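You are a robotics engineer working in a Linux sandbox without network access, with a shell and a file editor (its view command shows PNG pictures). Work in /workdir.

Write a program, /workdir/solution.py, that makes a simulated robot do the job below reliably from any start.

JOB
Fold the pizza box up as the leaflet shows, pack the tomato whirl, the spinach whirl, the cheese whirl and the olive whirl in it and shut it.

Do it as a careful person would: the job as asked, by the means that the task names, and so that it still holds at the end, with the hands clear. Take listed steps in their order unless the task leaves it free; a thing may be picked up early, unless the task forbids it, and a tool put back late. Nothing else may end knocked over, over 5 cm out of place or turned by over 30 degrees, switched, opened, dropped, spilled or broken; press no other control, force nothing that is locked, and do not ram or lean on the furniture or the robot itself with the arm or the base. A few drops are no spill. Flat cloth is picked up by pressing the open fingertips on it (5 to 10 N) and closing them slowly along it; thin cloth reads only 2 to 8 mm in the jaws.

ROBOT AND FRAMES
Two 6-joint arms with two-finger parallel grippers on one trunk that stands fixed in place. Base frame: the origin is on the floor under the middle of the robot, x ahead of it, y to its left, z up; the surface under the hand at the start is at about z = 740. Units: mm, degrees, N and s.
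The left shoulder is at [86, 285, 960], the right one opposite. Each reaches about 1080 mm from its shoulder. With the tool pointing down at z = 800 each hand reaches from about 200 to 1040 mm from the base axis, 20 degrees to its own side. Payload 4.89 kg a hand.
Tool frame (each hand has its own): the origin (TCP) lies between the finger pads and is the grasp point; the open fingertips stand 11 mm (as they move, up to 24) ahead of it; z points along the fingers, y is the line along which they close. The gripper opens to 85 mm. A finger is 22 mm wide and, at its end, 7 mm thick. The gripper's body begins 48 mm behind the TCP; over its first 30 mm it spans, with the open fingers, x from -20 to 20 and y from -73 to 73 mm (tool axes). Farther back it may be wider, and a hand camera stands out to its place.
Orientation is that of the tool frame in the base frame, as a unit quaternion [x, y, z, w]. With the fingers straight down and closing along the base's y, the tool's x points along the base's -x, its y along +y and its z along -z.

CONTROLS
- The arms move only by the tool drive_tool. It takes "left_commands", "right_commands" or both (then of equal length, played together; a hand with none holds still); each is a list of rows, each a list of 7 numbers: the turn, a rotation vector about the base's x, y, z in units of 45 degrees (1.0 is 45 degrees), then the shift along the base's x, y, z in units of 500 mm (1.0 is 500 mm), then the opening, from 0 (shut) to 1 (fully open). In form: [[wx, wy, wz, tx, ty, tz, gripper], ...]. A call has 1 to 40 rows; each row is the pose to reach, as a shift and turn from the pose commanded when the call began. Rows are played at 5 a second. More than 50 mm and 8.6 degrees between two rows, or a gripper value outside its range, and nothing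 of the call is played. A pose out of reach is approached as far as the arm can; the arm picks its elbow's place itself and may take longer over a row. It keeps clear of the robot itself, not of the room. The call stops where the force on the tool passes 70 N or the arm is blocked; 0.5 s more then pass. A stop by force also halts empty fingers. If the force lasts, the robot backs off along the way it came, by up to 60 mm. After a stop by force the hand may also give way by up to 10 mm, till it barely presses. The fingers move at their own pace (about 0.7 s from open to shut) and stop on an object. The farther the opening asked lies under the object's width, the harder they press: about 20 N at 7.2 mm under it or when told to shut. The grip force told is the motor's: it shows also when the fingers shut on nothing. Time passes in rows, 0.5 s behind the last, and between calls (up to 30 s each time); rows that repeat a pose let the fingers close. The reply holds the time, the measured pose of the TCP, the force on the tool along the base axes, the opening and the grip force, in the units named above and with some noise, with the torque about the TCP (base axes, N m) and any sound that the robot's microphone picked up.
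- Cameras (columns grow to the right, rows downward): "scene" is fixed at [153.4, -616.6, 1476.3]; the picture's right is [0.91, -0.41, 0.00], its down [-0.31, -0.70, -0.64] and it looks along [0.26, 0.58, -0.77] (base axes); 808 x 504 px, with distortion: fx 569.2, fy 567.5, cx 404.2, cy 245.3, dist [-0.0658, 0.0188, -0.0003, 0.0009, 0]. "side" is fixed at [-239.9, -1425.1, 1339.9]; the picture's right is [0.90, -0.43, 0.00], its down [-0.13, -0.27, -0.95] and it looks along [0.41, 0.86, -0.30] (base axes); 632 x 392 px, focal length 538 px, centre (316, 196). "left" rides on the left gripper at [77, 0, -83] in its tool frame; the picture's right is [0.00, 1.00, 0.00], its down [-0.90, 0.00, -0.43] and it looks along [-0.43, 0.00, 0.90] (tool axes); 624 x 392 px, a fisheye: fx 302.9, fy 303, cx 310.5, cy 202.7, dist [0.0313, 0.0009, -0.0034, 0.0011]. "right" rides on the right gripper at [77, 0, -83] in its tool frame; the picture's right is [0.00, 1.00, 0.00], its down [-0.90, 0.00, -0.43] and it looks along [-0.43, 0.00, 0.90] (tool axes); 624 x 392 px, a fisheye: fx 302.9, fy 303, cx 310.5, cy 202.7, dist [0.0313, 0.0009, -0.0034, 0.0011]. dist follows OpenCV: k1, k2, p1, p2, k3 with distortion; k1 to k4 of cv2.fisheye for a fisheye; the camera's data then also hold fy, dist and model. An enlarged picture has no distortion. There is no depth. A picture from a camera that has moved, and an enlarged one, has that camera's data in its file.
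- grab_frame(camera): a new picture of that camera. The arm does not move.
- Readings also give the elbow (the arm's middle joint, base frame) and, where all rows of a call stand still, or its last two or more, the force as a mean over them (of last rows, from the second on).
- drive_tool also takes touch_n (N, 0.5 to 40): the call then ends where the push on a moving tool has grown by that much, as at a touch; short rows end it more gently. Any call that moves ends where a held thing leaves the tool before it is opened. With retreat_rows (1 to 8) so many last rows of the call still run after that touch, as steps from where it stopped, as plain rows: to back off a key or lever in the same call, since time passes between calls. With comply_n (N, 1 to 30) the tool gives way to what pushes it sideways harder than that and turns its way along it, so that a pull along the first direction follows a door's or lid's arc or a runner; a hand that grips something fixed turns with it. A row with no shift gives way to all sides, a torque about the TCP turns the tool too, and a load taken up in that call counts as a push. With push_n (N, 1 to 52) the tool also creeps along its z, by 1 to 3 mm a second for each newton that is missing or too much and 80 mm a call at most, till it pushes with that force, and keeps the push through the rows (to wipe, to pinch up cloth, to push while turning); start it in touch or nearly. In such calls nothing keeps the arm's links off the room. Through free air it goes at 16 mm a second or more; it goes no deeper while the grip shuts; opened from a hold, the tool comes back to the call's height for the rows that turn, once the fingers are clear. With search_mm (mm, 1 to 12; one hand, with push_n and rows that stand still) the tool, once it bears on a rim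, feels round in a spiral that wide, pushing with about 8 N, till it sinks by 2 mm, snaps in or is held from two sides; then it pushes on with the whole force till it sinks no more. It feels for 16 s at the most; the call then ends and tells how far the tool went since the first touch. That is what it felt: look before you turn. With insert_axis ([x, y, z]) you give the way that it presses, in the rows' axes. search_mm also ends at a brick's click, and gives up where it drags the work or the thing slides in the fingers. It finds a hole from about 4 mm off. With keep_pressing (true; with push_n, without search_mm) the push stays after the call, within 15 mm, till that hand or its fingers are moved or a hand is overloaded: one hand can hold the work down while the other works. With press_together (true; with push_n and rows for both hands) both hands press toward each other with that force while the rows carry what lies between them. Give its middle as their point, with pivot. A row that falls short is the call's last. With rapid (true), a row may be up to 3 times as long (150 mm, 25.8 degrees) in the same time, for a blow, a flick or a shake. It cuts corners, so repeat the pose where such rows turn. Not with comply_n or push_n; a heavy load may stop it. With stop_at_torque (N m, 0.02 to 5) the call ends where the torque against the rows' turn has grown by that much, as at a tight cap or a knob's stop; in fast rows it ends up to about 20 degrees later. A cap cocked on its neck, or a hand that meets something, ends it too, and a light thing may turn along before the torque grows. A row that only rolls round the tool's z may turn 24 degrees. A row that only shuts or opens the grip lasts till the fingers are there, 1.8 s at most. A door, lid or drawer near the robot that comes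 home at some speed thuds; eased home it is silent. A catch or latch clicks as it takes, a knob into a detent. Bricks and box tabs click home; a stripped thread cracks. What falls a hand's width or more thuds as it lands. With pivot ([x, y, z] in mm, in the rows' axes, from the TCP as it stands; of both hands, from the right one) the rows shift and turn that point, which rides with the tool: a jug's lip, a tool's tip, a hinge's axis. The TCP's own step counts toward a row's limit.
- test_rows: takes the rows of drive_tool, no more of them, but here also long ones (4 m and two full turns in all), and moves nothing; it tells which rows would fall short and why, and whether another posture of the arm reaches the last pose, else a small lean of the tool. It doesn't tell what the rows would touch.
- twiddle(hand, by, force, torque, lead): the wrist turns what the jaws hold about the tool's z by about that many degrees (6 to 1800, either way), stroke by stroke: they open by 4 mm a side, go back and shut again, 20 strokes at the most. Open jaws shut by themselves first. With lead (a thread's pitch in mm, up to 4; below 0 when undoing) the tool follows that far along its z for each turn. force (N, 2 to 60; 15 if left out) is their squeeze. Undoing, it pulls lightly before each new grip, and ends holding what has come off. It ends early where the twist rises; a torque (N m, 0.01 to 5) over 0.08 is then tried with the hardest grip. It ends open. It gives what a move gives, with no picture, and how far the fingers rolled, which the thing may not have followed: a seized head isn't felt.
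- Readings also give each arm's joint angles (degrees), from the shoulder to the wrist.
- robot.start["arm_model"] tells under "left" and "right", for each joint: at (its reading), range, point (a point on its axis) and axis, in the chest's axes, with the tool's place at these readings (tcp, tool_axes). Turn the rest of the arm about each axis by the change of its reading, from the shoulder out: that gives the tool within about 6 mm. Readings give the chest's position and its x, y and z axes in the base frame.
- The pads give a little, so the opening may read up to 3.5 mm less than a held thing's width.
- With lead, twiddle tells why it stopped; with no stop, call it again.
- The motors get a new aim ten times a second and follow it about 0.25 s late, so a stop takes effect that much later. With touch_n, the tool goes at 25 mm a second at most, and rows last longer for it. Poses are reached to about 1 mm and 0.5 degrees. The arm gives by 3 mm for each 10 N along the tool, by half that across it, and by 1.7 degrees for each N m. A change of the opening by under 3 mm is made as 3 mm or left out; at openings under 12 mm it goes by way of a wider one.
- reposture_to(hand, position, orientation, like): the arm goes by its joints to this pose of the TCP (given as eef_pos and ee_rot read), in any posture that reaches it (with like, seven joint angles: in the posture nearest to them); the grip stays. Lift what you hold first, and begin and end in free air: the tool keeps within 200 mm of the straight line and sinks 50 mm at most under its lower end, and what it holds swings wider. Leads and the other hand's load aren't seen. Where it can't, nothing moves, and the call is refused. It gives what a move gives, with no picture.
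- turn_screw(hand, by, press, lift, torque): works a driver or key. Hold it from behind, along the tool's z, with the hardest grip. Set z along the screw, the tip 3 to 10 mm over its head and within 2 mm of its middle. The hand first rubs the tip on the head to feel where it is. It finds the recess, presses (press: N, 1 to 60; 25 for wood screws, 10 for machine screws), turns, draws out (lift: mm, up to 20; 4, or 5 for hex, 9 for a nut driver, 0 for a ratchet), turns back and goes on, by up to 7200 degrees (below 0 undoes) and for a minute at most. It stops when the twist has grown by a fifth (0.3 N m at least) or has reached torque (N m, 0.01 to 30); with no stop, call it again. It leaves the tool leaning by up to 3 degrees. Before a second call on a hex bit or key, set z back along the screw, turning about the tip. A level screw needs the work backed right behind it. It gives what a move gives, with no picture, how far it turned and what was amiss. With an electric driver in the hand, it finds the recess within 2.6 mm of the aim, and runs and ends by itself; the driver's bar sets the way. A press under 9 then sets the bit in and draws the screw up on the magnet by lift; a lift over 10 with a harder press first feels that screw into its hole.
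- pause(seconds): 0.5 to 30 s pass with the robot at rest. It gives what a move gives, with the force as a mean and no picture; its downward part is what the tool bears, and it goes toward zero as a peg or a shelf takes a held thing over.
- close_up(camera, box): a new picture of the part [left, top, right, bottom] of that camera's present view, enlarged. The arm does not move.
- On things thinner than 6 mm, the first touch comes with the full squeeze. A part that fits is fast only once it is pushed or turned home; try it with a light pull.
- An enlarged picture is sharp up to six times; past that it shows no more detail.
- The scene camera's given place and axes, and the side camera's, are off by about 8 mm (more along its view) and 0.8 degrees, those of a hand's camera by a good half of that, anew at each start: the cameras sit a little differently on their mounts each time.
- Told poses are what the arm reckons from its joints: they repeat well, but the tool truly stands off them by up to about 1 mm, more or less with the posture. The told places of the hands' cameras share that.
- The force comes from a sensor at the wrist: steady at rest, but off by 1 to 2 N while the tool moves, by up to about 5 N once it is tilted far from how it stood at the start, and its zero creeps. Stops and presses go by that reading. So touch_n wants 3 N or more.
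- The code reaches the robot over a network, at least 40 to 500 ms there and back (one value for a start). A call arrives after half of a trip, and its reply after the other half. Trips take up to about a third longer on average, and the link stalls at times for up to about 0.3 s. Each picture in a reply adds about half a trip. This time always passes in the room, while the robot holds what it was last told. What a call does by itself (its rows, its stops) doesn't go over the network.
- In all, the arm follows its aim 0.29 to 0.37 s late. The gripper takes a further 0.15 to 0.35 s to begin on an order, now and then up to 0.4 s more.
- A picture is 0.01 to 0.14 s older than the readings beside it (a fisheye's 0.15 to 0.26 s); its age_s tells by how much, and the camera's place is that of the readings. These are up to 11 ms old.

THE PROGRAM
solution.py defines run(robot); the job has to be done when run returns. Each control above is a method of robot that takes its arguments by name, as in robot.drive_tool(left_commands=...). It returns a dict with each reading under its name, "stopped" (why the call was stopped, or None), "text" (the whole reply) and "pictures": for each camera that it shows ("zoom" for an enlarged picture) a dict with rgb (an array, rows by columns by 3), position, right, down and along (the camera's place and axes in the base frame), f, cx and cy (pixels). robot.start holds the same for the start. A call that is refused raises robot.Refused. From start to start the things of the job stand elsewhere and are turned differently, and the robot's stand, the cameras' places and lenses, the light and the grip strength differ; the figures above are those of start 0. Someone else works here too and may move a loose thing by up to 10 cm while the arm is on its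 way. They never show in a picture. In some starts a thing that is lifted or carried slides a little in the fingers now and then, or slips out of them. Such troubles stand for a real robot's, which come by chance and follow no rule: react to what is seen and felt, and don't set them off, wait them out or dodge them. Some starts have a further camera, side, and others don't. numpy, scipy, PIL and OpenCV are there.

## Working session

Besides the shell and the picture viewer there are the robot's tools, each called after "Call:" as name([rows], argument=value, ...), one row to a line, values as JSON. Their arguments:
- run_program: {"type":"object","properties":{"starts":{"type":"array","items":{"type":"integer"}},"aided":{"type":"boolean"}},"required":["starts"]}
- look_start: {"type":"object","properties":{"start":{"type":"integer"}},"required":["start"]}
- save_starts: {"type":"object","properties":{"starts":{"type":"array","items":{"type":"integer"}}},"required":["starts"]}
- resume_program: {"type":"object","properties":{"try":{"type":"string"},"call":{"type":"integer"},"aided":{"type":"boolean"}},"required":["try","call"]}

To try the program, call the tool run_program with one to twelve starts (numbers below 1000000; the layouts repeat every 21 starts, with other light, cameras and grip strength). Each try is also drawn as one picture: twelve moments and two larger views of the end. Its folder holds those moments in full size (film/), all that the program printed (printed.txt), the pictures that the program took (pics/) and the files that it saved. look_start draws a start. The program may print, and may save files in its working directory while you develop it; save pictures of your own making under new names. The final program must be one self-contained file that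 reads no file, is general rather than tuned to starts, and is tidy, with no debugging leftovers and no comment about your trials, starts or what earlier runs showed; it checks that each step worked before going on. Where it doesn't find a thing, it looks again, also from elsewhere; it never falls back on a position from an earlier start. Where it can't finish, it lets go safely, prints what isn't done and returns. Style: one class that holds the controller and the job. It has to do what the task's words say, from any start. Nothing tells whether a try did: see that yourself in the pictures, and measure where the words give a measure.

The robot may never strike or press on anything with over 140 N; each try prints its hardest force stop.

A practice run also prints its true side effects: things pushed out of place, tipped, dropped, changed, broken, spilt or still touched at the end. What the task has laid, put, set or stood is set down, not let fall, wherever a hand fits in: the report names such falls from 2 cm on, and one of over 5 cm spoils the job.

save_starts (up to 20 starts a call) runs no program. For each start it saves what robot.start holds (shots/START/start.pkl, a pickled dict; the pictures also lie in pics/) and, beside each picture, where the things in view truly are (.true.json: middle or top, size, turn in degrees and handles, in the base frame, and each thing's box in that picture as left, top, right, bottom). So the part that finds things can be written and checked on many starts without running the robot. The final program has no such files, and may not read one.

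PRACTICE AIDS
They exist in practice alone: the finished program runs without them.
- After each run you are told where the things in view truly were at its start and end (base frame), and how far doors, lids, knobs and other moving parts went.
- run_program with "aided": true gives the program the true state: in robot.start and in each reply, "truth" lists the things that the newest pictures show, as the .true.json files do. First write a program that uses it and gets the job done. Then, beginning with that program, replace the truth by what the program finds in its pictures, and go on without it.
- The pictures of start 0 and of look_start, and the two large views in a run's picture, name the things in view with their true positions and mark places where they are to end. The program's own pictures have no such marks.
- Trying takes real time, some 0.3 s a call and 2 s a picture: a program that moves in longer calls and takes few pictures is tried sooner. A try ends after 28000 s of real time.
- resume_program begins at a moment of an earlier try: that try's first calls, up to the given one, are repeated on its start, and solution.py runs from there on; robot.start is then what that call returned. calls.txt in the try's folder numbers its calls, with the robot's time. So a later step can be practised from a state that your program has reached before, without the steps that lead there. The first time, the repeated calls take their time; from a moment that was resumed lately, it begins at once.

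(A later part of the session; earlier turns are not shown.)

```bash
cd /workdir; mkdir -p snap; cp -r src snap/src_046; cut -c1-150 runs/046_start5/printed.txt | sed -n '5,150p' | grep -v "^ fit" | cut -c1-130
```

```text
  #15 l [-1.2  0.5 -0.1] [ 1.4 -3.6 12.8] r [-1.  -0.1 -0.2] [-1.9  0.9 14. ]  [ 0.4  0.2 -0.4]
STEP drag #19 left_swing=0 right_swing=0 t54
  #23 l [-1.3  0.2 -0.1] [-2.  -1.5 14.2] r [-1.2  0.7 -0.2] [-1.7  0.1 13.5]  [ 0.1  0.5 -0.5]
STEP far side #27 hand=left lean=0 swing=0 t67
  #31 r [-1.8 -0.2 -0. ] [-4.3 -0.4 50.3]  [-0.5  1.2 -0.3]
  #35 l [-1.9 -0.   0.5] [-2.9 -0.5  4.1]  [ 0.1  1.  -0.3]
  #36 l [-6.9 -0.9  2.1] [4.1 0.2 8.2]  [ 0.1  1.  -0.3]
  #38 l [-2.1  0.5 -1.3] [-0.8 -0.7  0.2]  [-2.3  1.4 -0.4]
  #39 l [ 0.3  0.3 -0.5] [-1.  -0.6 -0.2]  [-2.3  1.4 -0.4]
STEP far side #42 hand=left lean=0 swing=0 t102
  #44 l [-0.4 -0.1  0.2] [-2.9 -0.9  4.8]  [ 0.4  1.1 -0.4]
  #45 l [-1.5 -0.3 -0. ] [16.2  0.5  1. ]  [ 0.4  1.1 -0.4]
  #47 l [-0.4 -0.1  0.1] [ 2.2 -1.5  4.9] fs=137 ffe=-5 fbe=-5 [ 0.8  0.9 -0.4]
  #48 l [ 0.1  0.2 -0.5] [-0.1 -0.6 -1.1] fs=76 ffe=-1 fbe=-1 [ 0.8  0.9 -0.4]
STEP near side #51 hand=right lean=0 swing=0 t128
  #55 l [-1.6  0.6  0.2] [-4.7 -1.1 52.2]  [ 0.4  0.1 -0.2]
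  #59 r [ 0.5 -0.2 -1.7] [-0.3 -0.7 -0.1]  [ 0.5  0.5 -0.3]
  #60 r [ 0.2 -0.3  0.3] [-22.    0.2   1.6]  [ 0.5  0.5 -0.3]
  #62 r [0.7 0.1 0.4] [-3.4 -0.5  4.6] ns=138 nfe=-6 nbe=-6 [-0.1  0.5 -0.5]
  #63 r [ 0.7 -0.4 -1. ] [-0.6 -0.5 -0.3] ns=76 nfe=-1 nbe=-1 [-0.1  0.5 -0.5]
STEP far back ear #66 lean=0 swing=0 t165
  #69 r [ 0.4 -0.1 -0.2] [-0.9 -1.   0.4] fbe=154 [ 0.4  0.5 -0.3]
  #70 r [ 0.2  0.3 -0.3] [-0.1 -0.5  0. ] fbe=90 [ 0.4  0.5 -0.3]
STEP near back ear #73 lean=0 swing=0 t184
  #76 r [ 0.4 -0.4 -0.2] [ 0.4 -0.3  0.3] ns=78 nbe=153 [ 0.2  0.6 -0.3]
  #77 r [-0.3 -0.8 -0.4] [-0.2 -0.3  0.1] nbe=90 [ 0.2  0.6 -0.3]
STEP far front ear #80 lean=0 swing=0 t203
  #84 r [-1.3 -0.6 -0.2] [-5.4 -0.3 52.7]  [-0.4  1.  -0.3]
  #89 l [ 0.1 -0.4  0. ] [-1.1  0.   0.5] fs=80 ffe=140 [-0.2  0.4 -0.3]
  #90 l [-0.2 -0.3  0.3] [-0.6 -0.6 -1. ] ffe=81 [-0.2  0.4 -0.3]
STEP near front ear #93 lean=0 swing=0 t232
  #96 l [0.2 0.1 0.1] [ 0.  -0.6  0.5] ns=81 nfe=138 [-0.   0.2 -0.5]
  #97 l [-0.3 -0.2 -0.4] [-0.1 -0.5 -0.4] ns=77 nfe=80 [-0.2  0.2 -0.5]
STEP front wall #100 flank=near lean=0 swing=0 t250
  #104 r [-1.4 -1.   0.1] [-3.5 -0.3 50.5]  [-0.7  1.5 -0.3]
  #108 l [-0.6 -0.1  0. ] [-0.2 -0.3  4.1]  [-0.7  1.4 -0.4]
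  #109 l [ 1.2 -0.4 -0. ] [-8.2 -1.2  0.1]  [-0.7  1.4 -0.4]
  #111 l [-1.  -0.9 -0.5] [-11.9   1.4  -0.2] fw=90 wt=4 iw=2 ffe=90 nfe=90 [-1.1  1.   0.1]
  #112 l [-0.2 -0.8  0. ] [-0.3 -0.3  0.2] fw=48 wt=1 ffe=81 nfe=80 [-1.1  1.   0.1]
STEP inner wall #115 flank=far swing=0 t279
  #119 r [-1.6 -0.3 -0. ] [-4.2 -0.6 50. ]  [-0.3 -1.  -0.6]
  #123 l [-0.5 -0.9  0.4] [-0.2 -0.8  5.5] fw=92 wt=58 iw=28 fs=84 ffe=104 ns=84 nfe=104 [-0.3 -0.6 -0.6]
  #124 r [-0.4  0.1 -0.1] [-0.3 -1.9  5. ] iw=31 [-0.5 -0.6 -0.6]
  #125 l [-0.2 -0.9 -1. ] [ 1.2 -3.4  0.6]  [-0.5 -0.6 -0.6]
  #126 l [ 0.4  0.4 -1.1] [ 1.1 16.1 12.4] r [ 0.1 -1.8  3.1] [  4.3 -25.5   7.4] wt=63 iw=112 fs=88 ffe=91 ns=88 nfe=91 [-0.5  0.
  #127 l [ 0.   0.1 -0.2] [ 0.4 19.4 36.1] r [0.1 0.3 2.4] [  4.6 -23.7   9.8] wt=75 iw=105 [1.9 2.  1.8]
   >> heard: click, click
  #128 l [-0.   0.3 -0.5] [-0.8 -1.2 33.5] r [-0.2  0.2 -0.3] [ 0.5 -0.5 -0.8] wt=80 iw=100 [2.1 2.  1.8]
  #129 l [ 0.2 -0.3 -0.2] [ 0.7  1.3 35.9] wt=88 iw=91 [2.1 2.2 1.8]
  #130 l [ 0.3 -0.4 -0.2] [-0.6 -1.   0.1] r [-1.  -0.  -0.5] [ 0.3 -0.7 -0.6]  [2.5 1.6 1.5]
STEP back wall #133 flank=near lean=0 swing=0 t320
  #137 l [-1.7  0.3  0.1] [-1.8 -2.2 49.4] ffe=90 [ 0.2  0.3 -0.3]
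  #141 r [-0.4  0.9 -1.3] [-0.5 -0.9 -0.5]  [ 0.1 -0.2 -0.4]
  #142 r [-0.6  0.4 -0.5] [-12.6   0.9  -0.6]  [ 0.1 -0.2 -0.4]
  #144 r [4.1 1.4 0.5] [-0.4 -0.9 -0.6] ffe=90 [ 0.3  0.  -0.4]
  #145 r [-0.4  0.4 -0.8] [-0.6 -0.2 -0.7]  [ 0.3  0.  -0.4]
STEP far wing #148 hand=right lean=0 swing=0 t353
  #152 l [-1.7  0.7  0.4] [-2.7 -1.1 49.9] iw=90 [ 1.2 -0.3 -0.2]
  #156 r [-0.1  0.2  0.2] [-2.7 -0.5  4.1]  [ 1.5 -0.5 -0.3]
  #157 r [-1.  -0.1  0.3] [16.9  0.7 -0.7]  [ 1.5 -0.5 -0.3]
  #159 r [ 1.1 -0.2  5.2] [ 2.7 -0.5 12. ] fw=93 [ 1.2 -0.5 -0.2]
  #160 r [-0.1  0.2 -0.2] [-0.8 -0.2 -1.2] fw=44 [ 1.2 -0.5 -0.2]
STEP near wing #163 hand=right lean=0 swing=0 t383
  #165 r [-0.3 -0.1 -1. ] [-0.8 -0.1 -0.1]  [ 1.3 -0.5 -0.3]
  #166 r [ 0.9 -0.1 -0.2] [-19.1   0.3   1.2]  [ 1.3 -0.5 -0.3]
  #168 r [1.6 0.2 1.9] [-3.7  0.2  6.1] nw=100 [ 1.8 -0.5 -0.4]
  #169 r [-0.5  0.4 -0.5] [-0.8 -0.5 -0.3] nw=50 [ 1.6 -0.5 -0.3]
STEP flap #172 hand=right lean=0 swing=0 t404
  #174 r [-0.4 -0.2 -0. ] [-2.3  0.2  4.8]  [ 1.4 -0.3 -0.3]
  #175 r [ 0.5  1.2 -0.1] [ -1.2 -18.6   0.6]  [ 1.4 -0.3 -0.3]
  #177 r [-0.6  0.2 -1.3] [ 0.1 -1.8  1. ] fla=155 [ 1.2 -0.3 -0.5]
  #178 r [-0.1 -0.2 -0.7] [-0.7 -0.4 -0.8] fla=89 [ 1.2 -0.3 -0.5]
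STEP lid #181 flank=far swing=0 t429
  #185 l [-1.4  0.2  0.2] [-2.2 -5.3 52.2] fbe=90 [-0.2 -0.1 -0.2]
  #189 r [1.1 0.2 2.3] [-0.6  0.4  6.4] o45.6 g0.2 fla=89 [ 0.1  0.1 -0.4]
  #190 r [ 0.2 -0.   0.8] [ 0.  -0.5  0.7] o2.9 g24.3 fw=60 [ 0.1  0.1 -0.4]
  #192 r [-0.2 -1.9  1.9] [-0.2 -4.1  3.7] o3.1 g24.7 lid=-2 fbe=90 fw=75 [-0.2 -0.1 -0.2]
  #193 r [-0.2  1.2 -0.6] [-1.8  3.6 -1.7] o3.1 g25.2 lid=19 fs=89 fw=60 [-0.1 -0.1 -0.2]
  #194 r [ 0.1  0.4 -0.4] [-2.1 -0.3 -0.1] o44.9 g0.1 fw=49 nbe=90 [-0.  -0.4  0.1]
 whirls#199 tomato [1.9 0.4] spinach [ 2.4 -1.6] cheese [ 2.9 -0.6]
STEP tomato #199 hand=left azimuth=165 lean=0 turned=45 t474
  #201 l [-0.2  0.2  0.2] [ 0.2 -1.   0.7] o68.4 g0.1  
  #202 l [-0.2  0.1  0.7] [ 0.  -0.8  3. ] o47.5 g3.5  
  #203 l [-0.4  0.1  0.3] [-0.3 -0.4 -0.8] o47.5 g2.2  
  #204 l [-0.2  0.   0.1] [-0.3 -0.5  0.4] o47.5 g2.5 bw=41 fs=89 fbe=90 ns=89 nbe=90 [ 1.1 -0.4 -0.3]
  #205 l [0.3 0.1 0.6] [-0.2 -0.5  0. ] o47.5 g2.6 fw=89 nfe=90 [ 1.1 -0.4 -0.3]
  #206 l [-0.3  0.3 -0.3] [-0.5 -0.9  0.1] o60.0 g0.1 lid=11 fw=49 [ 1.1 -0.4 -0.3]
 whirls#208 tomato [ 1.4 -3.9] spinach [5.4 1.1]
 whirls#210 spinach [ 2.1 -1.1] cheese [2.6 1.4] olive [1.6 0.4] tomato [-1.9  2.9]
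STEP spinach #210 hand=left azimuth=180 lean=0 turned=45 t499
  #212 l [ 0.  -0.   0.5] [ 0.1 -0.5  0.1] o68.8 g0.0 fs=89 [ 1.  -0.3 -0.5]
  #213 l [-0.1 -0.   0.8] [ 0.4 -0.5  2.7] o46.8 g3.0  [ 1.  -0.3 -0.5]
  #214 l [-0.5 -0.1  0.4] [-0.8 -0.8 -0.5] o46.8 g2.4  [ 1.  -0.3 -0.5]
  #215 l [ 0.  -0.6 -0.2] [ 0.  -0.7  0.5] o46.8 g2.5 bw=41 fbe=90 ns=89 nbe=90 [ 1.1 -0.4 -0.3]
  #216 l [-0.5 -0.2  0.1] [ 0.1 -0.8 -0.3] o46.8 g2.4 fw=89 ffe=90 [ 1.1 -0.4 -0.3]
  #217 l [-0.3 -0.3  0.3] [-0.2 -0.8  0.7] o60.0 g0.1 lid=11 nw=50 [ 1.1 -0.4 -0.3]
 whirls#219 spinach [ 1.1 -2.6] tomato [ 0.1 -2.1]
 whirls#221 cheese [1.6 0.3] olive [ 0.6 -0.7]
STEP cheese #221 hand=left azimuth=165 lean=0 turned=45 t523
  #223 l [-0.2 -0.2  0.3] [-0.3 -0.6  0.3] o68.4 g0.0 iw=91 [ 1.3 -0.3 -0.2]
  #224 l [-0.3 -0.3  1. ] [-0.3 -1.   2.5] o46.8 g3.8  [ 1.3 -0.3 -0.2]
  #225 l [-0.3 -0.4  0.1] [-0.7 -0.5 -0.2] o46.8 g3.0  [ 1.3 -0.3 -0.2]
  #226 l [ 0.3 -0.5  0.1] [-0.4 -0.4  0.1] o46.8 g2.6 fs=89 fbe=90 ns=89 nfe=90 nbe=90 [ 1.1 -0.4 -0.3]
  #227 l [ 0.  -0.   0.1] [-0.8 -0.6  0.5] o46.8 g2.5  [ 1.1 -0.4 -0.3]
  #228 l [-0.3 -0.  -0.1] [-0.7 -1.2 -0.6] o60.0 g0.0  [ 1.1 -0.4 -0.3]
 whirls#230 cheese [ 3.  -2.1] spinach [ 1.5 -2.1] tomato [ 0.5 -3.1]
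 whirls#232 olive [ 1.1 -1. ] cheese [3.1 7. ]
STEP olive #232 hand=left azimuth=180 lean=0 turned=45 t547
  #234 l [0.1 0.2 0.4] [ 0.2 -0.6  0.2] o68.4 g0.1  
  #235 l [-0.2  0.1  1.3] [-0.6 -0.2  4. ] o48.0 g3.1  
  #236 l [-0.1  0.1  0.2] [ 0.  -0.8 -0.8] o47.5 g2.3  
  #237 l [ 0.1 -0.   0.7] [-0.4 -0.7  0.1] o47.5 g2.1 bw=41 fs=89 fbe=90 ns=89 nfe=90 nbe=90 [ 1.1 -0.4 -0.3]
```

View /workdir/runs/046_start5/film.png

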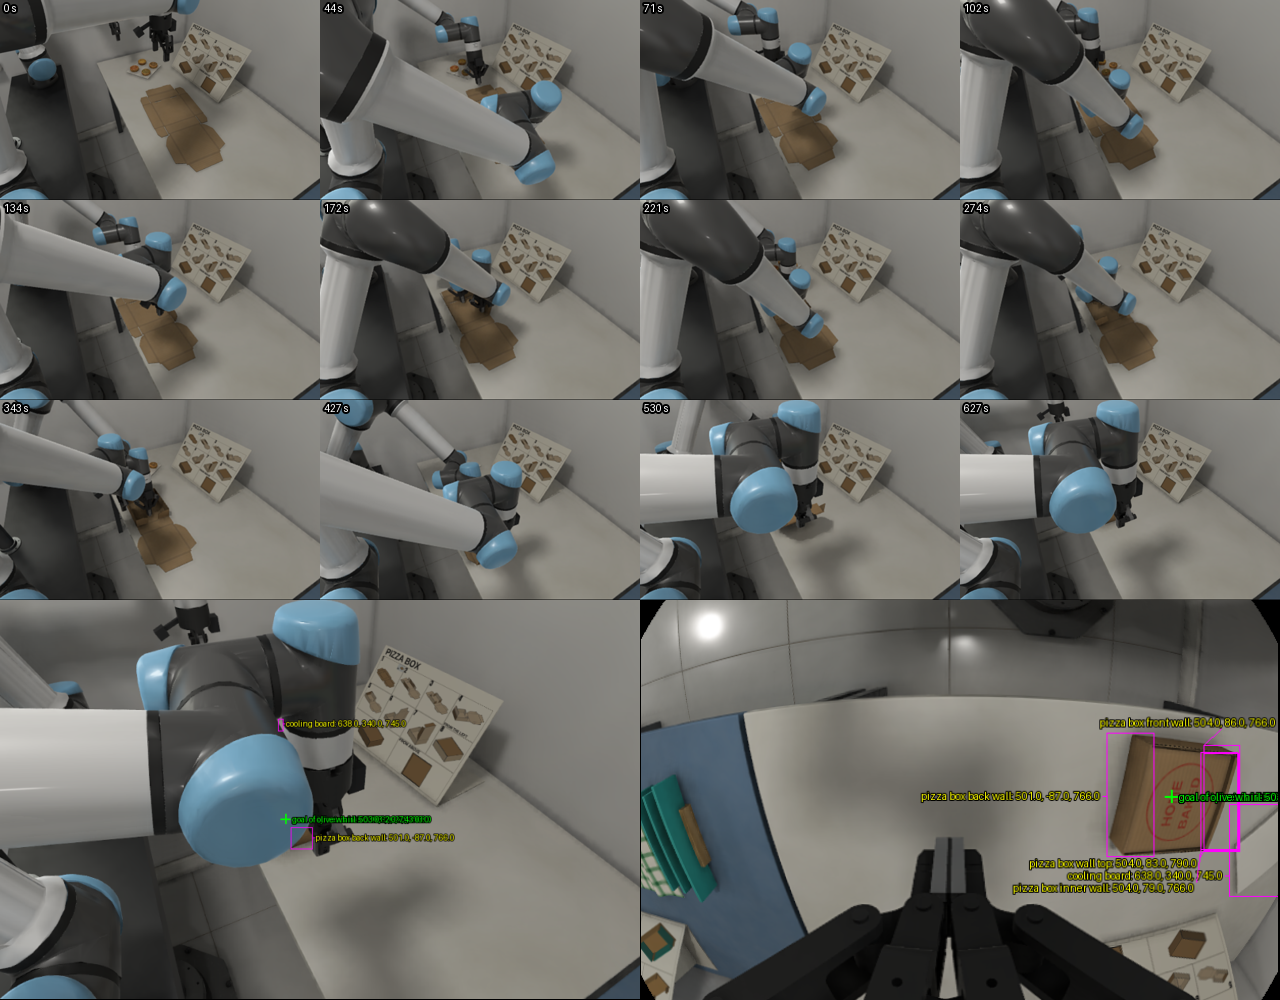

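```bash
cd /workdir; for s in 15 7; do echo == $s; grep -A 5 -E "STEP (.* side|.* wall|.* wing|flap)" runs/046_start$s/printed.txt | grep -v -E "^ fit|^--" | cut -c1-120; done
```

```text
== 15
STEP far side #27 hand=right lean=15 swing=0 t76
  #31 l [-2.1  0.4  0.4] [-1.5  1.  50.2]  [0.1 0.6 0.1]
  #35 r [-1.4 -0.2 -0.4] [-2.   0.2  3.5]  [0.  0.6 0.1]
  #36 r [-0.6  0.2 -0.4] [20.   1.1 -0.5]  [0.2 0.6 0.1]
STEP near side #42 hand=right lean=0 swing=0 t118
  #44 r [-0.4  0.1 -1.9] [ 0.1 -0.6  0.7]  [-0.1  0.6  0. ]
  #45 r [ 2.  -0.   0.3] [-18.9  -0.9   0.7]  [-0.1  0.8 -0.2]
  #47 r [0.4 0.7 0.4] [-4.4 -1.3  4. ] ns=137 nfe=-6 nbe=-6 [-0.5  0.8 -0.3]
  #48 r [ 0.4  0.7 -0.3] [ 0.2 -0.8 -0.3] ns=76 nfe=-1 nbe=-1 [-0.5  0.8 -0.3]
STEP front wall #85 flank=near lean=0 swing=0 t247
  #89 r [-1.6 -0.1 -0.3] [-5.3  0.2 48.7]  [ 0.   0.9 -0. ]
  #93 l [-0.5  0.4  0.4] [-1.2  1.7  5.2]  [0.3 1.1 0. ]
  #94 l [ 1.3  0.7 -0.4] [-7.3  0.8 -0.3]  [0.3 1.1 0. ]
STEP inner wall #100 flank=near swing=0 t282
  #104 r [-1.4 -0.2 -0.4] [-2.4  1.5 47.8]  [-0.1 -0.2  0.1]
  #108 l [-0.6  0.9  2.3] [-2.   4.7  9.7] fw=93 wt=35 iw=50 fs=80 ffe=107 ns=80 nfe=107 [-1.  -0.5  0. ]
  #109 r [-0.2  0.7  0.7] [-1.8 -0.1  7.1] iw=54 [-1.4  0.9 -0. ]
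STEP back wall #118 flank=near lean=0 swing=0 t332
  #122 l [-1.8  1.1  0.5] [-3.6  1.  51.5]  [-0.4  0.7 -0. ]
  #126 r [ 0.   0.8 -1.9] [-0.2 -0.5  0.3]  [ 0.3  0.9 -0.1]
  #127 r [ 0.3  0.1 -0.8] [-12.8  -1.5   1. ]  [ 0.3  0.9 -0.1]
STEP far wing #133 hand=right lean=0 swing=30 t370
  #137 l [-1.9  1.   0.2] [-3.   3.7 50.7] iw=90 lid=0 [ 0.1  1.5 -0.2]
  #141 r [ 0.2 -0.1 -0.6] [-1.4 -0.9  2.9]  [-0.2  1.1 -0.2]
  #142 r [-1.3  0.4  0.1] [18.1  0.3  0.6]  [-0.2  1.1 -0.2]
STEP near wing #148 hand=right lean=0 swing=30 t405
  #150 r [ 0.2 -0.2 -1.9] [-0.2 -0.3  0.5]  [ 0.5  1.2 -0.3]
  #151 r [ 1.  -0.1 -0.3] [-19.3   0.   -0.2]  [ 0.5  1.2 -0.3]
  #153 r [ 1.7 -0.1  2.6] [-3.1 -1.   6. ] nw=101 [ 0.5  1.2 -0.3]
  #154 r [ 0.5 -0.3 -0.6] [-0.2 -1.  -0.4] nw=50 [ 0.5  1.2 -0.3]
STEP flap #157 hand=right lean=0 swing=30 t429
  #159 r [ 0.3 -0.2 -0.1] [ 1.1 -1.4  3.5]  [ 0.4  1.1 -0.3]
  #160 r [0.5 1.1 0.7] [  0.9 -18.5   0.7]  [ 0.4  1.1 -0.3]
  #162 r [-0.6  1.3 -2.1] [ 0.  -0.3  0.5]  [ 0.3  1.4 -0. ]
  #163 r [ 0.3  0.  -0.1] [-0.3 -0.9 -0.1]  [ 0.3  1.4 -0. ]
STEP flap #166 hand=right lean=0 swing=30 t457
  #168 r [ 0.4 -0.2 -0.3] [-0.2 -0.1  2.4]  [ 0.1  1.2 -0. ]
  #169 r [0.5 1.4 0.3] [  0.8 -20.5   0.6]  [ 0.1  1.2 -0. ]
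  #171 r [-0.1  1.  -1.4] [ 0.9 -1.   2.2] fla=156 [ 0.2  1.4 -0. ]
  #172 r [ 0.3  0.  -0.1] [-0.3 -0.7 -0.5] fla=89 [ 0.2  1.4 -0. ]
== 7
STEP far side #31 hand=right lean=0 swing=0 t79
  #35 l [-1.5 -0.1 -0.2] [-4.6 -1.7 50.8]  [-0.8 -0.5 -0.1]
  #39 r [ 0.7 -0.1 -0.1] [-1.2  1.9  3.6]  [-0.8 -0.5 -0. ]
  #40 r [-1.9 -0.6 -0.5] [18.2 -0.6 -0.1]  [-0.8 -0.5 -0. ]
STEP near side #46 hand=right lean=0 swing=0 t116
  #48 r [ 0.4 -0.5 -1.7] [-0.5  0.3  0.4]  [-0.8 -0.5 -0.2]
  #49 r [ 2.  -0.4 -0.5] [-20.7   2.4  -0.1]  [-0.8 -0.7 -0.3]
  #51 r [ 0.4 -0.5  0.2] [-4.4  0.8  5.8] ns=138 nfe=-8 nbe=-8 [-1.4 -0.5 -0.7]
  #52 r [ 0.1 -0.8 -0.8] [-0.4  0.4 -0.5] ns=76 nfe=-1 nbe=-1 [-1.4 -0.5 -0.7]
STEP front wall #89 flank=near lean=0 swing=0 t237
  #93 r [-1.3 -1.2 -0.3] [-0.3  0.5 48.4]  [-0.9 -0.3 -0.2]
  #97 l [-0.2 -0.8 -2. ] [-0.2 -0.5  0.3]  [-0.5 -0.2 -0.3]
  #98 l [ 0.2 -0.3 -0.7] [-13.4   0.6   0.5]  [-0.7 -0.2 -0.1]
STEP inner wall #104 flank=near swing=0 t269
  #108 r [-1.3 -0.7 -0.5] [-3.4  1.1 51. ]  [-0.8 -1.1 -0.3]
  #112 l [-0.1  0.9  1.1] [-1.5  3.   6.9] fw=93 wt=39 iw=47 fs=80 ffe=106 ns=80 nfe=106 [-1.1 -1.  -0.4]
  #113 r [-0.4  0.2  0.7] [-0.8  1.4  7.9] iw=52 [-1.1  0.  -0.4]
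STEP back wall #122 flank=near lean=0 swing=0 t315
  #126 l [-1.1  0.1 -0.1] [-3.4 -0.8 50.6] ffe=90 [-0.7 -0.5 -0.2]
  #130 r [ 0.4 -0.5 -0.2] [-0.5  0.1  6.6]  [-1.  -0.3 -0.2]
  #131 r [ 1.1 -0.1 -0.3] [-10.2  -1.5   0.3]  [-1.  -0.3 -0.2]
STEP far wing #137 hand=right lean=0 swing=30 t350
  #141 l [-1.   0.5 -0.1] [-0.1 -2.2 50.7] iw=90 [ 0.  -1.1 -0.3]
  #145 r [-0.2 -0.5 -0.2] [-1.3  1.1  4.4]  [-0.1 -0.9 -0.3]
  #146 r [-1.  -0.4 -0.5] [20.3 -0.9  1.9]  [-0.1 -0.9 -0.3]
STEP near wing #152 hand=right lean=0 swing=30 t382
   >> stopped in row 6 (right hand): the force on the tool passed its limit at 70 N (the readings are from after the sto
  #154 r [ 0.4 -0.8  1.3] [0.9 0.4 1.3]  [-0.6 -0.4 -0.3]
near wing: stopped in row 6 (right hand): the force on the tool passed its limit at 70 N (the readings are from after th
STEP near wing #158 hand=right lean=0 swing=30 t397
  #162 l [-1.9  0.1 -0.3] [-3.8  0.4 52.4] iw=90 [ 0.2 -1.2 -0.1]
  #166 r [-0.4  0.  -0.1] [-1.5  0.2  6.1]  [-0.2 -0.6 -0.1]
  #167 r [7.5 0.3 2.2] [-3.9  0.9  4.6]  [-0.2 -0.6 -0.1]
STEP near wing #173 hand=right lean=0 swing=30 t428
   >> stopped in row 6 (right hand): the force on the tool passed its limit at 70 N (the readings are from after the sto
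  #175 r [-1.8 -0.2  0.4] [-4.4 -0.2 -3.3]  [-1.3 -0.3 -0.3]
near wing: stopped in row 6 (right hand): the force on the tool passed its limit at 70 N (the readings are from after th
Traceback (most recent call last):
```

```bash
cd /workdir; head -8 runs/046_start0/printed.txt | cut -c1-200; grep -A 60 -E "STEP front wall" runs/046_start0/printed.txt | head -42 | cut -c1-170
```

```text
 fit#9 0.99 [421.6 -52.3 -10.4] err [-0.7  0.  -0.2]  t25
 whirls#11 cheese [-0.1 -3.4] olive [ 0.9 -1.4] tomato [ 3.9 -5.4]
 whirls#13 cheese [ 3.9 -6.5] tomato [ 4.9 -7. ] olive [ 1.9 -1.5]
 whirls#15 olive [ 1.4 -2.2] cheese [-1.1 -2.7] spinach [ 0.9 -1.2] tomato [ 1.4 -6.2]
edge [  0.  279.1] place [ 404.1 -157.3    4. ] mounts [-5.4 -4.   1.7 -0.4 -0.   0.3] [-0.6  0.8 -2.1 -0.6  0.1 -0.2]
STEP drag #15 left_swing=0 right_swing=0 t41
 fit#18 0.93 [421.3 -53.  -10.4] err [-0.9 -0.8 -0.2]  t48
  #19 l [-0.9  0.3  0.4] [-3.4  1.1 16.6] r [-0.8 -0.1 -0.4] [-1.6  0.  11.3]  [-0.9 -0.8 -0.2]
STEP front wall #104 flank=near lean=0 swing=0 t236
 fit#107 0.93 [ 403.  -154.5    4.3] err [-1.2  0.5  0. ] fs=80/78 ffe=82/81 fbe=88/89 ns=78/78 nfe=84/81 nbe=87/89 t239
  #108 r [-1.6 -0.3 -0.1] [-3.9  1.8 48. ]  [-1.2  0.5  0. ]
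 fit#110 0.88 [ 402.7 -154.4    4.2] err [-1.5  0.6 -0.1] fs=83/78 ffe=82/81 fbe=88/89 ns=78/78 nfe=84/81 nbe=87/89 t242
  #112 l [-0.5 -0.8  0.8] [-1.   0.2  7.6]  [-1.5  0.6 -0.1]
  #113 l [ 1.8 -1.1 -0.6] [-5.3 -0.  -0.5]  [-1.7  0.6 -0.1]
  #115 l [-1.1 -1.3 -1.8] [-13.7   2.4  -0.8] fw=91 wt=4 iw=3 ffe=91 nfe=91 [-1.7  0.8 -0.1]
  #116 l [-0.3 -0.3 -0.3] [ 0.7  0.  -0.1] fw=48 wt=1 ffe=81 nfe=81 [-2.1  1.   0.3]
 fit#119 0.87 [ 403.5 -154.6    4. ] err [-1.3  0.8  0. ] fw=49/48 iw=0/1 fs=84/77 ffe=82/81 fbe=88/89 ns=78/77 nfe=83/81 nbe=87/89 t262
STEP inner wall #119 flank=near swing=0 t262
 fit#122 0.95 [ 403.3 -155.9    3.9] err [-0.7 -0.3  0. ] fw=49/48 iw=0/1 fs=79/77 ffe=82/81 fbe=88/89 ns=77/77 nfe=84/81 nbe=87/89 t266
  #123 r [-1.4  0.1 -0.5] [-1.8  0.1 48.5]  [-0.8 -0.2  0. ]
 fit#125 0.92 [ 403.1 -156.1    3.9] err [-1.  -0.4  0. ] fw=48/? iw=0/1 fs=78/77 ffe=82/81 fbe=88/89 ns=77/77 nfe=84/81 nbe=87/89 t268
  #127 l [0.2 1.  4.1] [-0.4  8.4 15.9] fw=95 wt=37 iw=44 ffe=115 nfe=115 [-0.9 -0.3 -0.2]
  #128 r [-0.1 -0.2  1.3] [-1.8  0.   9.5] wt=39 iw=49 fs=81 ns=81 [-1.1  1.3  0. ]
  #129 l [-0.3 -0.8 -1.8] [-0.8  0.6  0.6]  [-1.1  1.3  0. ]
   >> stopped in row 11 (right hand): the force on the tool passed its limit at 74 N (the readings are from after the stop); the commanded pose is now the measured one
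  #130 l [ 0.1 -0.9 -0.4] [-0.7  1.1  0.9] r [  3.6 -26.5  41.3] [ 0.8 -3.   7.9] wt=37 iw=59 [-4.9  3.5  0.7]
inner wall: stopped in row 11 (right hand): the force on the tool passed its limit at 74 N (the readings are from after the stop); the commanded pose is now the measured 
 fit#134 0.33 [ 406.4 -165.7    0.9] err [-0.7 44.1 -0.3] fw=93/53 wt=-9/22 iw=43/30 fs=84/? ffe=82/81 fbe=88/89 ns=80/80 nfe=84/82 nbe=87/89 t293
 fit#134 0.97 [ 406.3 -209.6    1. ] err [-0.8  0.2 -0.1] fw=56/53 wt=4/22 iw=46/30 fs=82/? ffe=82/81 fbe=88/89 ns=81/80 nfe=84/82 nbe=87/89 t293
STEP inner wall #134 flank=near swing=0 t293
 fit#137 0.95 [ 406.1 -210.2    1. ] err [-0.9 -0.4 -0.2] fw=56/53 wt=4/22 iw=46/30 fs=82/81 ffe=82/81 fbe=88/89 ns=81/80 nfe=84/82 nbe=87/89 t303
  #138 r [-2.3  0.8 -0.3] [-2.1  2.3 56.1]  [-0.7  0.  -0.2]
 fit#140 0.88 [ 405.7 -210.3    1. ] err [-1.1 -0.1 -0.2] fw=55/53 wt=4/? iw=46/30 fs=81/81 ffe=82/81 fbe=88/89 ns=81/80 nfe=84/81 nbe=87/89 t306
  #142 l [0.1 0.7 2.5] [ 0.7  6.7 11.6] fw=94 wt=31 iw=53 ffe=111 nfe=113 [-1.3  0.1 -0.2]
  #143 r [-1.2  0.7  0.3] [-1.5  2.  11.7] wt=33 iw=56 [-1.1  2.1 -0.2]
  #144 l [-1.2 -0.9 -0.5] [-0.5  1.1  0.7] wt=36 [-1.3  2.3 -0.2]
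   >> stopped in row 10 (right hand): the force on the tool passed its limit at 75 N (the readings are from after the stop); the commanded pose is now the measured one
  #145 l [-1.  -1.4  0.2] [-1.1  0.2  1.1] r [  2.8 -26.9  39.8] [ 0.7 -3.1  6.8] iw=64 ffe=109 ns=84 nfe=104 [-4.7  5.1  0.7]
inner wall: stopped in row 10 (right hand): the force on the tool passed its limit at 75 N (the readings are from after the stop); the commanded pose is now the measured 
 fit#149 0.36 [ 407.9 -221.    -2.3] err [ 1.3 37.3  0. ] fw=94/54 wt=-11/22 iw=41/34 fs=82/? ffe=82/81 fbe=88/89 ns=80/80 nfe=84/82 nbe=87/89 t328
 fit#149 0.97 [ 405.7 -258.    -2.2] err [-0.9  0.3  0.2] fw=56/54 wt=3/22 iw=50/34 fs=82/? ffe=82/81 fbe=88/89 ns=81/80 nfe=84/82 nbe=87/89 t328
STEP inner wall #149 flank=near swing=0 t328
 fit#152 0.96 [ 405.7 -258.9   -2.3] err [-0.9 -0.5  0.1] fw=56/54 wt=3/22 iw=51/34 fs=82/81 ffe=82/81 fbe=88/89 ns=81/80 nfe=84/82 nbe=88/89 t339
  #153 r [-2.3  0.9 -0.3] [-2.4  1.1 54.4]  [-0.9 -0.3  0.1]
 fit#155 0.89 [ 405.5 -259.    -2.3] err [-1.1 -0.4  0.1] fw=56/53 wt=3/? iw=51/34 fs=81/81 ffe=82/81 fbe=88/89 ns=81/80 nfe=84/81 nbe=88/89 t342
  #157 l [0.1 1.6 3.9] [ 0.5  8.9 13.1] fw=96 wt=32 iw=48 fs=77 ffe=120 ns=77 nfe=126 [-1.1 -0.2 -0.1]
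  #158 r [-1.7  0.8  2.9] [-4.8 -0.5 21.2] wt=29 iw=56 nfe=123 [-1.1  1.  -0.1]
  #159 l [-0.4 -0.5 -2. ] [0.1 0.9 1.1]  [-1.5  1.2 -0.3]
   >> stopped in row 8 (right hand): the force on the tool passed its limit at 76 N (the readings are from after the stop); the commanded pose is now the measured one
  #160 l [ 0.1 -0.6  0.7] [0.1 0.1 0.8] r [  3.3 -28.   45.6] [ 0.8 -2.7  7.8] nfe=114 [-5.5  6.4  0.6]
```

```bash
cd /workdir
ls runs | tr '\n' ' '; for r in 022 023; do echo == $r; cut -c1-200 runs/${r}_start5/printed.txt | head -12; done; diff <(tail -22 runs/023_start5/solution.py) <(cat dev/g2.py) | head -30; head -4 runs/025_start5/calls.txt; tail -25 runs/025_start5/calls.txt | head -3
```

```text
003_start0 004_start10 005_start1 006_start1 007_start1 008_start1 009_start1 010_start5 011_start5 012_start5 013_start1 013_start5 014_start1 014_start5 015_start1 015_start5 016_start5 017_start5 018_start5 019_start5 021_start5 022_start5 023_start5 024_start5 025_start5 026_start5 027_start5 028_start5 029_start5 030_start5 031_start5 032_start5 033_start5 034_start5 035_start5 036_start5 037_start5 038_start5 039_start5 040_start5 041_start15 041_start5 041_start7 042_start5 043_start5 044_start5 045_start5 046_start0 046_start15 046_start5 046_start7 == 022
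take l [37.2 39.1 55.1] [-0.4  0.1  2.5] r [-46.   52.2  59.6] [ 0.6 -0.9  2.8] Lfrontear=95 Lside=80 Rfrontear=96 Rside=80 frontwall=91 innerwall=72 walltop=22 box [ 0.4 -0.4] -0.2 t141
back l [41.8 86.5 37.9] [ 1.4 -1.  -0.4] r [-46.2  51.6  58.1] [ 0.8 -1.7  2.1] Lfrontear=95 Lside=80 Rfrontear=95 Rside=80 frontwall=91 innerwall=74 walltop=22 box [ 0.1 -0.8] -0.5 t144
down 0 l [42.1 87.5 38.1] [ 1.  -1.8  0.4] r [-45.8  49.6  51.1] [1.3 1.6 8.7] Lfrontear=93 Lside=80 Rfrontear=94 Rside=80 frontwall=91 innerwall=87 walltop=16 box [ 0.1 -0.8] -0.5 t145
down 10 l [41.1 87.6 38.2] [ 0.4 -2.4 -0.4] r [-46.   49.7  43.9] [ 1.2 -0.1  5.5] Lfrontear=92 Lside=82 Rfrontear=92 Rside=82 frontwall=91 innerwall=92 walltop=20 box [ 0.1 -0.8] -0.5 t146
down 20 l [41.5 86.7 38.5] [ 0.7 -0.9 -0.1] r [-46.   51.2  40.5] [ 1.3 -2.   8.9] Lfrontear=92 Lside=82 Rfrontear=92 Rside=82 frontwall=91 innerwall=97 walltop=20 box [ 0.1 -0.8] -0.5 t148
down 30 l [41.5 86.7 38.5] [ 1.  -0.  -0.2] r [-45.7  52.7  37.2] [ 0.9 -2.4 12.1] Lfrontear=92 Lside=83 Rfrontear=92 Rside=83 frontwall=91 innerwall=101 walltop=22 box [ 0.1 -0.8] -0.5 t149
down 40 l [41.5 86.7 38.4] [ 2.4  1.7 -0.1] r [-45.7  55.1  33.3] [ 1.  -6.2 12.3] Lfrontear=91 Lside=84 Rfrontear=91 Rside=84 frontwall=90 innerwall=106 walltop=25 box [-0.1 -0.8] -0.5 t150
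down 50 l [41.3 86.1 38.8] [ 2.2  0.3 -0.1] r [-46.3  59.1  29.5] [ 0.3 -5.5 12.6] Lfrontear=90 Lside=84 Rfrontear=90 Rside=84 frontwall=90 innerwall=109 walltop=29 box [-2.2 -0.6] -2.1 t151
down 60 l [40.9 85.6 38.5] [ 0.8 -1.3 -0.5] r [-46.4  64.7  22.2] [ 0.4 -3.1  3.9] Lfrontear=90 Lside=85 Rfrontear=90 Rside=85 frontwall=89 innerwall=112 walltop=29 box [-11.1   3.6] -9.1 t152
down 70 l [41.  85.9 38.5] [ 0.9 -0.5 -0.4] r [-46.1  69.1  21.1] [ 1.1 -3.8  4.1] Lfrontear=90 Lside=85 Rfrontear=90 Rside=85 frontwall=89 innerwall=114 walltop=29 box [-12.8   5.1] -10.9 t153
down 80 l [41.  85.8 38.6] [ 0.5 -0.2 -0.2] r [-46.4  74.2  19. ] [ 0.9 -3.2  3.1] Lfrontear=90 Lside=86 Rfrontear=90 Rside=86 frontwall=89 innerwall=116 walltop=29 box [-16.8   8.4] -14.8 t154
down 90 l [41.  85.7 38.5] [ 0.6 -0.6 -0.5] r [-46.5  80.2  18.5] [ 1.  -2.5  1.7] Lfrontear=90 Lside=86 Rfrontear=90 Rside=86 frontwall=89 innerwall=116 walltop=28 box [-23.2  13.2] -20.0 t155
== 023
up l [44.1 88.1 93.5] [0.1 0.5 0.1] Lfrontear=89 Lside=77 Rfrontear=89 Rside=77 frontwall=87 innerwall=4 walltop=4 box [-0.1  0.1] 0.1 t126
over l [44.  42.3 94.7] [-0.5  1.8  2.1] Lfrontear=112 Lside=77 Rfrontear=112 Rside=76 frontwall=95 innerwall=12 walltop=20 box [-0.1  0.1] 0.1 t129
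bend 33 l [44.1 65.2 94.2] [-0.9 -1.8  7.2] Lfrontear=86 Lside=77 Rfrontear=86 Rside=76 frontwall=78 innerwall=15 walltop=34 box [-0.1  0.1] 0.1 t130
bend 45 l [44.2 56.9 87. ] [-0.9 -0.5  4.5] Lfrontear=86 Lside=77 Rfrontear=86 Rside=76 frontwall=77 innerwall=15 walltop=46 box [-0.1  0.1] 0.1 t131
bend 55 l [44.4 50.5 80.4] [-0.  -1.1  5.1] Lfrontear=88 Lside=77 Rfrontear=88 Rside=77 frontwall=78 innerwall=15 walltop=54 box [-0.1  0.1] 0.1 t133
bend 65 l [44.2 45.9 73.1] [-1.6 -1.6  4.9] Lfrontear=92 Lside=79 Rfrontear=92 Rside=79 frontwall=79 innerwall=15 walltop=63 box [-0.1  0.1] 0.1 t134
bend 75 l [43.9 42.1 65. ] [-1.2 -2.8  6.2] Lfrontear=95 Lside=82 Rfrontear=96 Rside=81 frontwall=79 innerwall=17 walltop=70 box [-0.1  0.1] 0.1 t135
bend 85 l [44.2 40.5 56. ] [ 0.9 -2.6  6.3] Lfrontear=96 Lside=84 Rfrontear=96 Rside=84 frontwall=79 innerwall=27 walltop=70 box [-0.1  0.1] 0.1 t137
take l [44.4 41.4 52.8] [-0.2 -0.9  2. ] r [-43.8  58.4  58.4] [ 2.  -1.   2.4] Lfrontear=96 Lside=86 Rfrontear=96 Rside=86 frontwall=79 innerwall=27 walltop=75 box [-0.1  0.3] 0.2 t140
in l [45.  35.5 68.7] [-0.  -0.8 -0.3] r [-44.5  52.4  53.6] [ 2.1 -0.5  2.4] Lfrontear=104 Lside=88 Rfrontear=105 Rside=88 frontwall=86 innerwall=26 walltop=75 box [-0.3  0.5] 0.2 t142
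top l [43.3 76.1 50.5] [-2.4  0.1 24.2] r [-45.   52.1  53.1] [ 1.7 -1.8  1.1] Lfrontear=105 Lside=90 Rfrontear=105 Rside=90 frontwall=86 innerwall=12 walltop=88 box [-0.3  0.5] 0.2 t146
1,4d0
<         s.go(right=[B(90, 16)._replace(step=2)], left=[Lp(75, 51, (0, 10, 25))]); s.log('home')
<         s.wait(2)
<         s.go(right=[Rp(50, 20, step=10)], left=[Lp(75, 51, (0, 0, 25))]); s.log('off')
<         s.go(right=[Rp(30, 60), s.holder('right', 150)], left=[Lp(75, 70), Lp(100, 150)]); s.log('free'); s.pic('left'); s.pic('right')
1 5.8 s drive_tool
2 8.7 s drive_tool
3 13.8 s drive_tool
4 16.1 s drive_tool
41 133.2 s drive_tool
42 134.5 s drive_tool
43 135.7 s drive_tool
```

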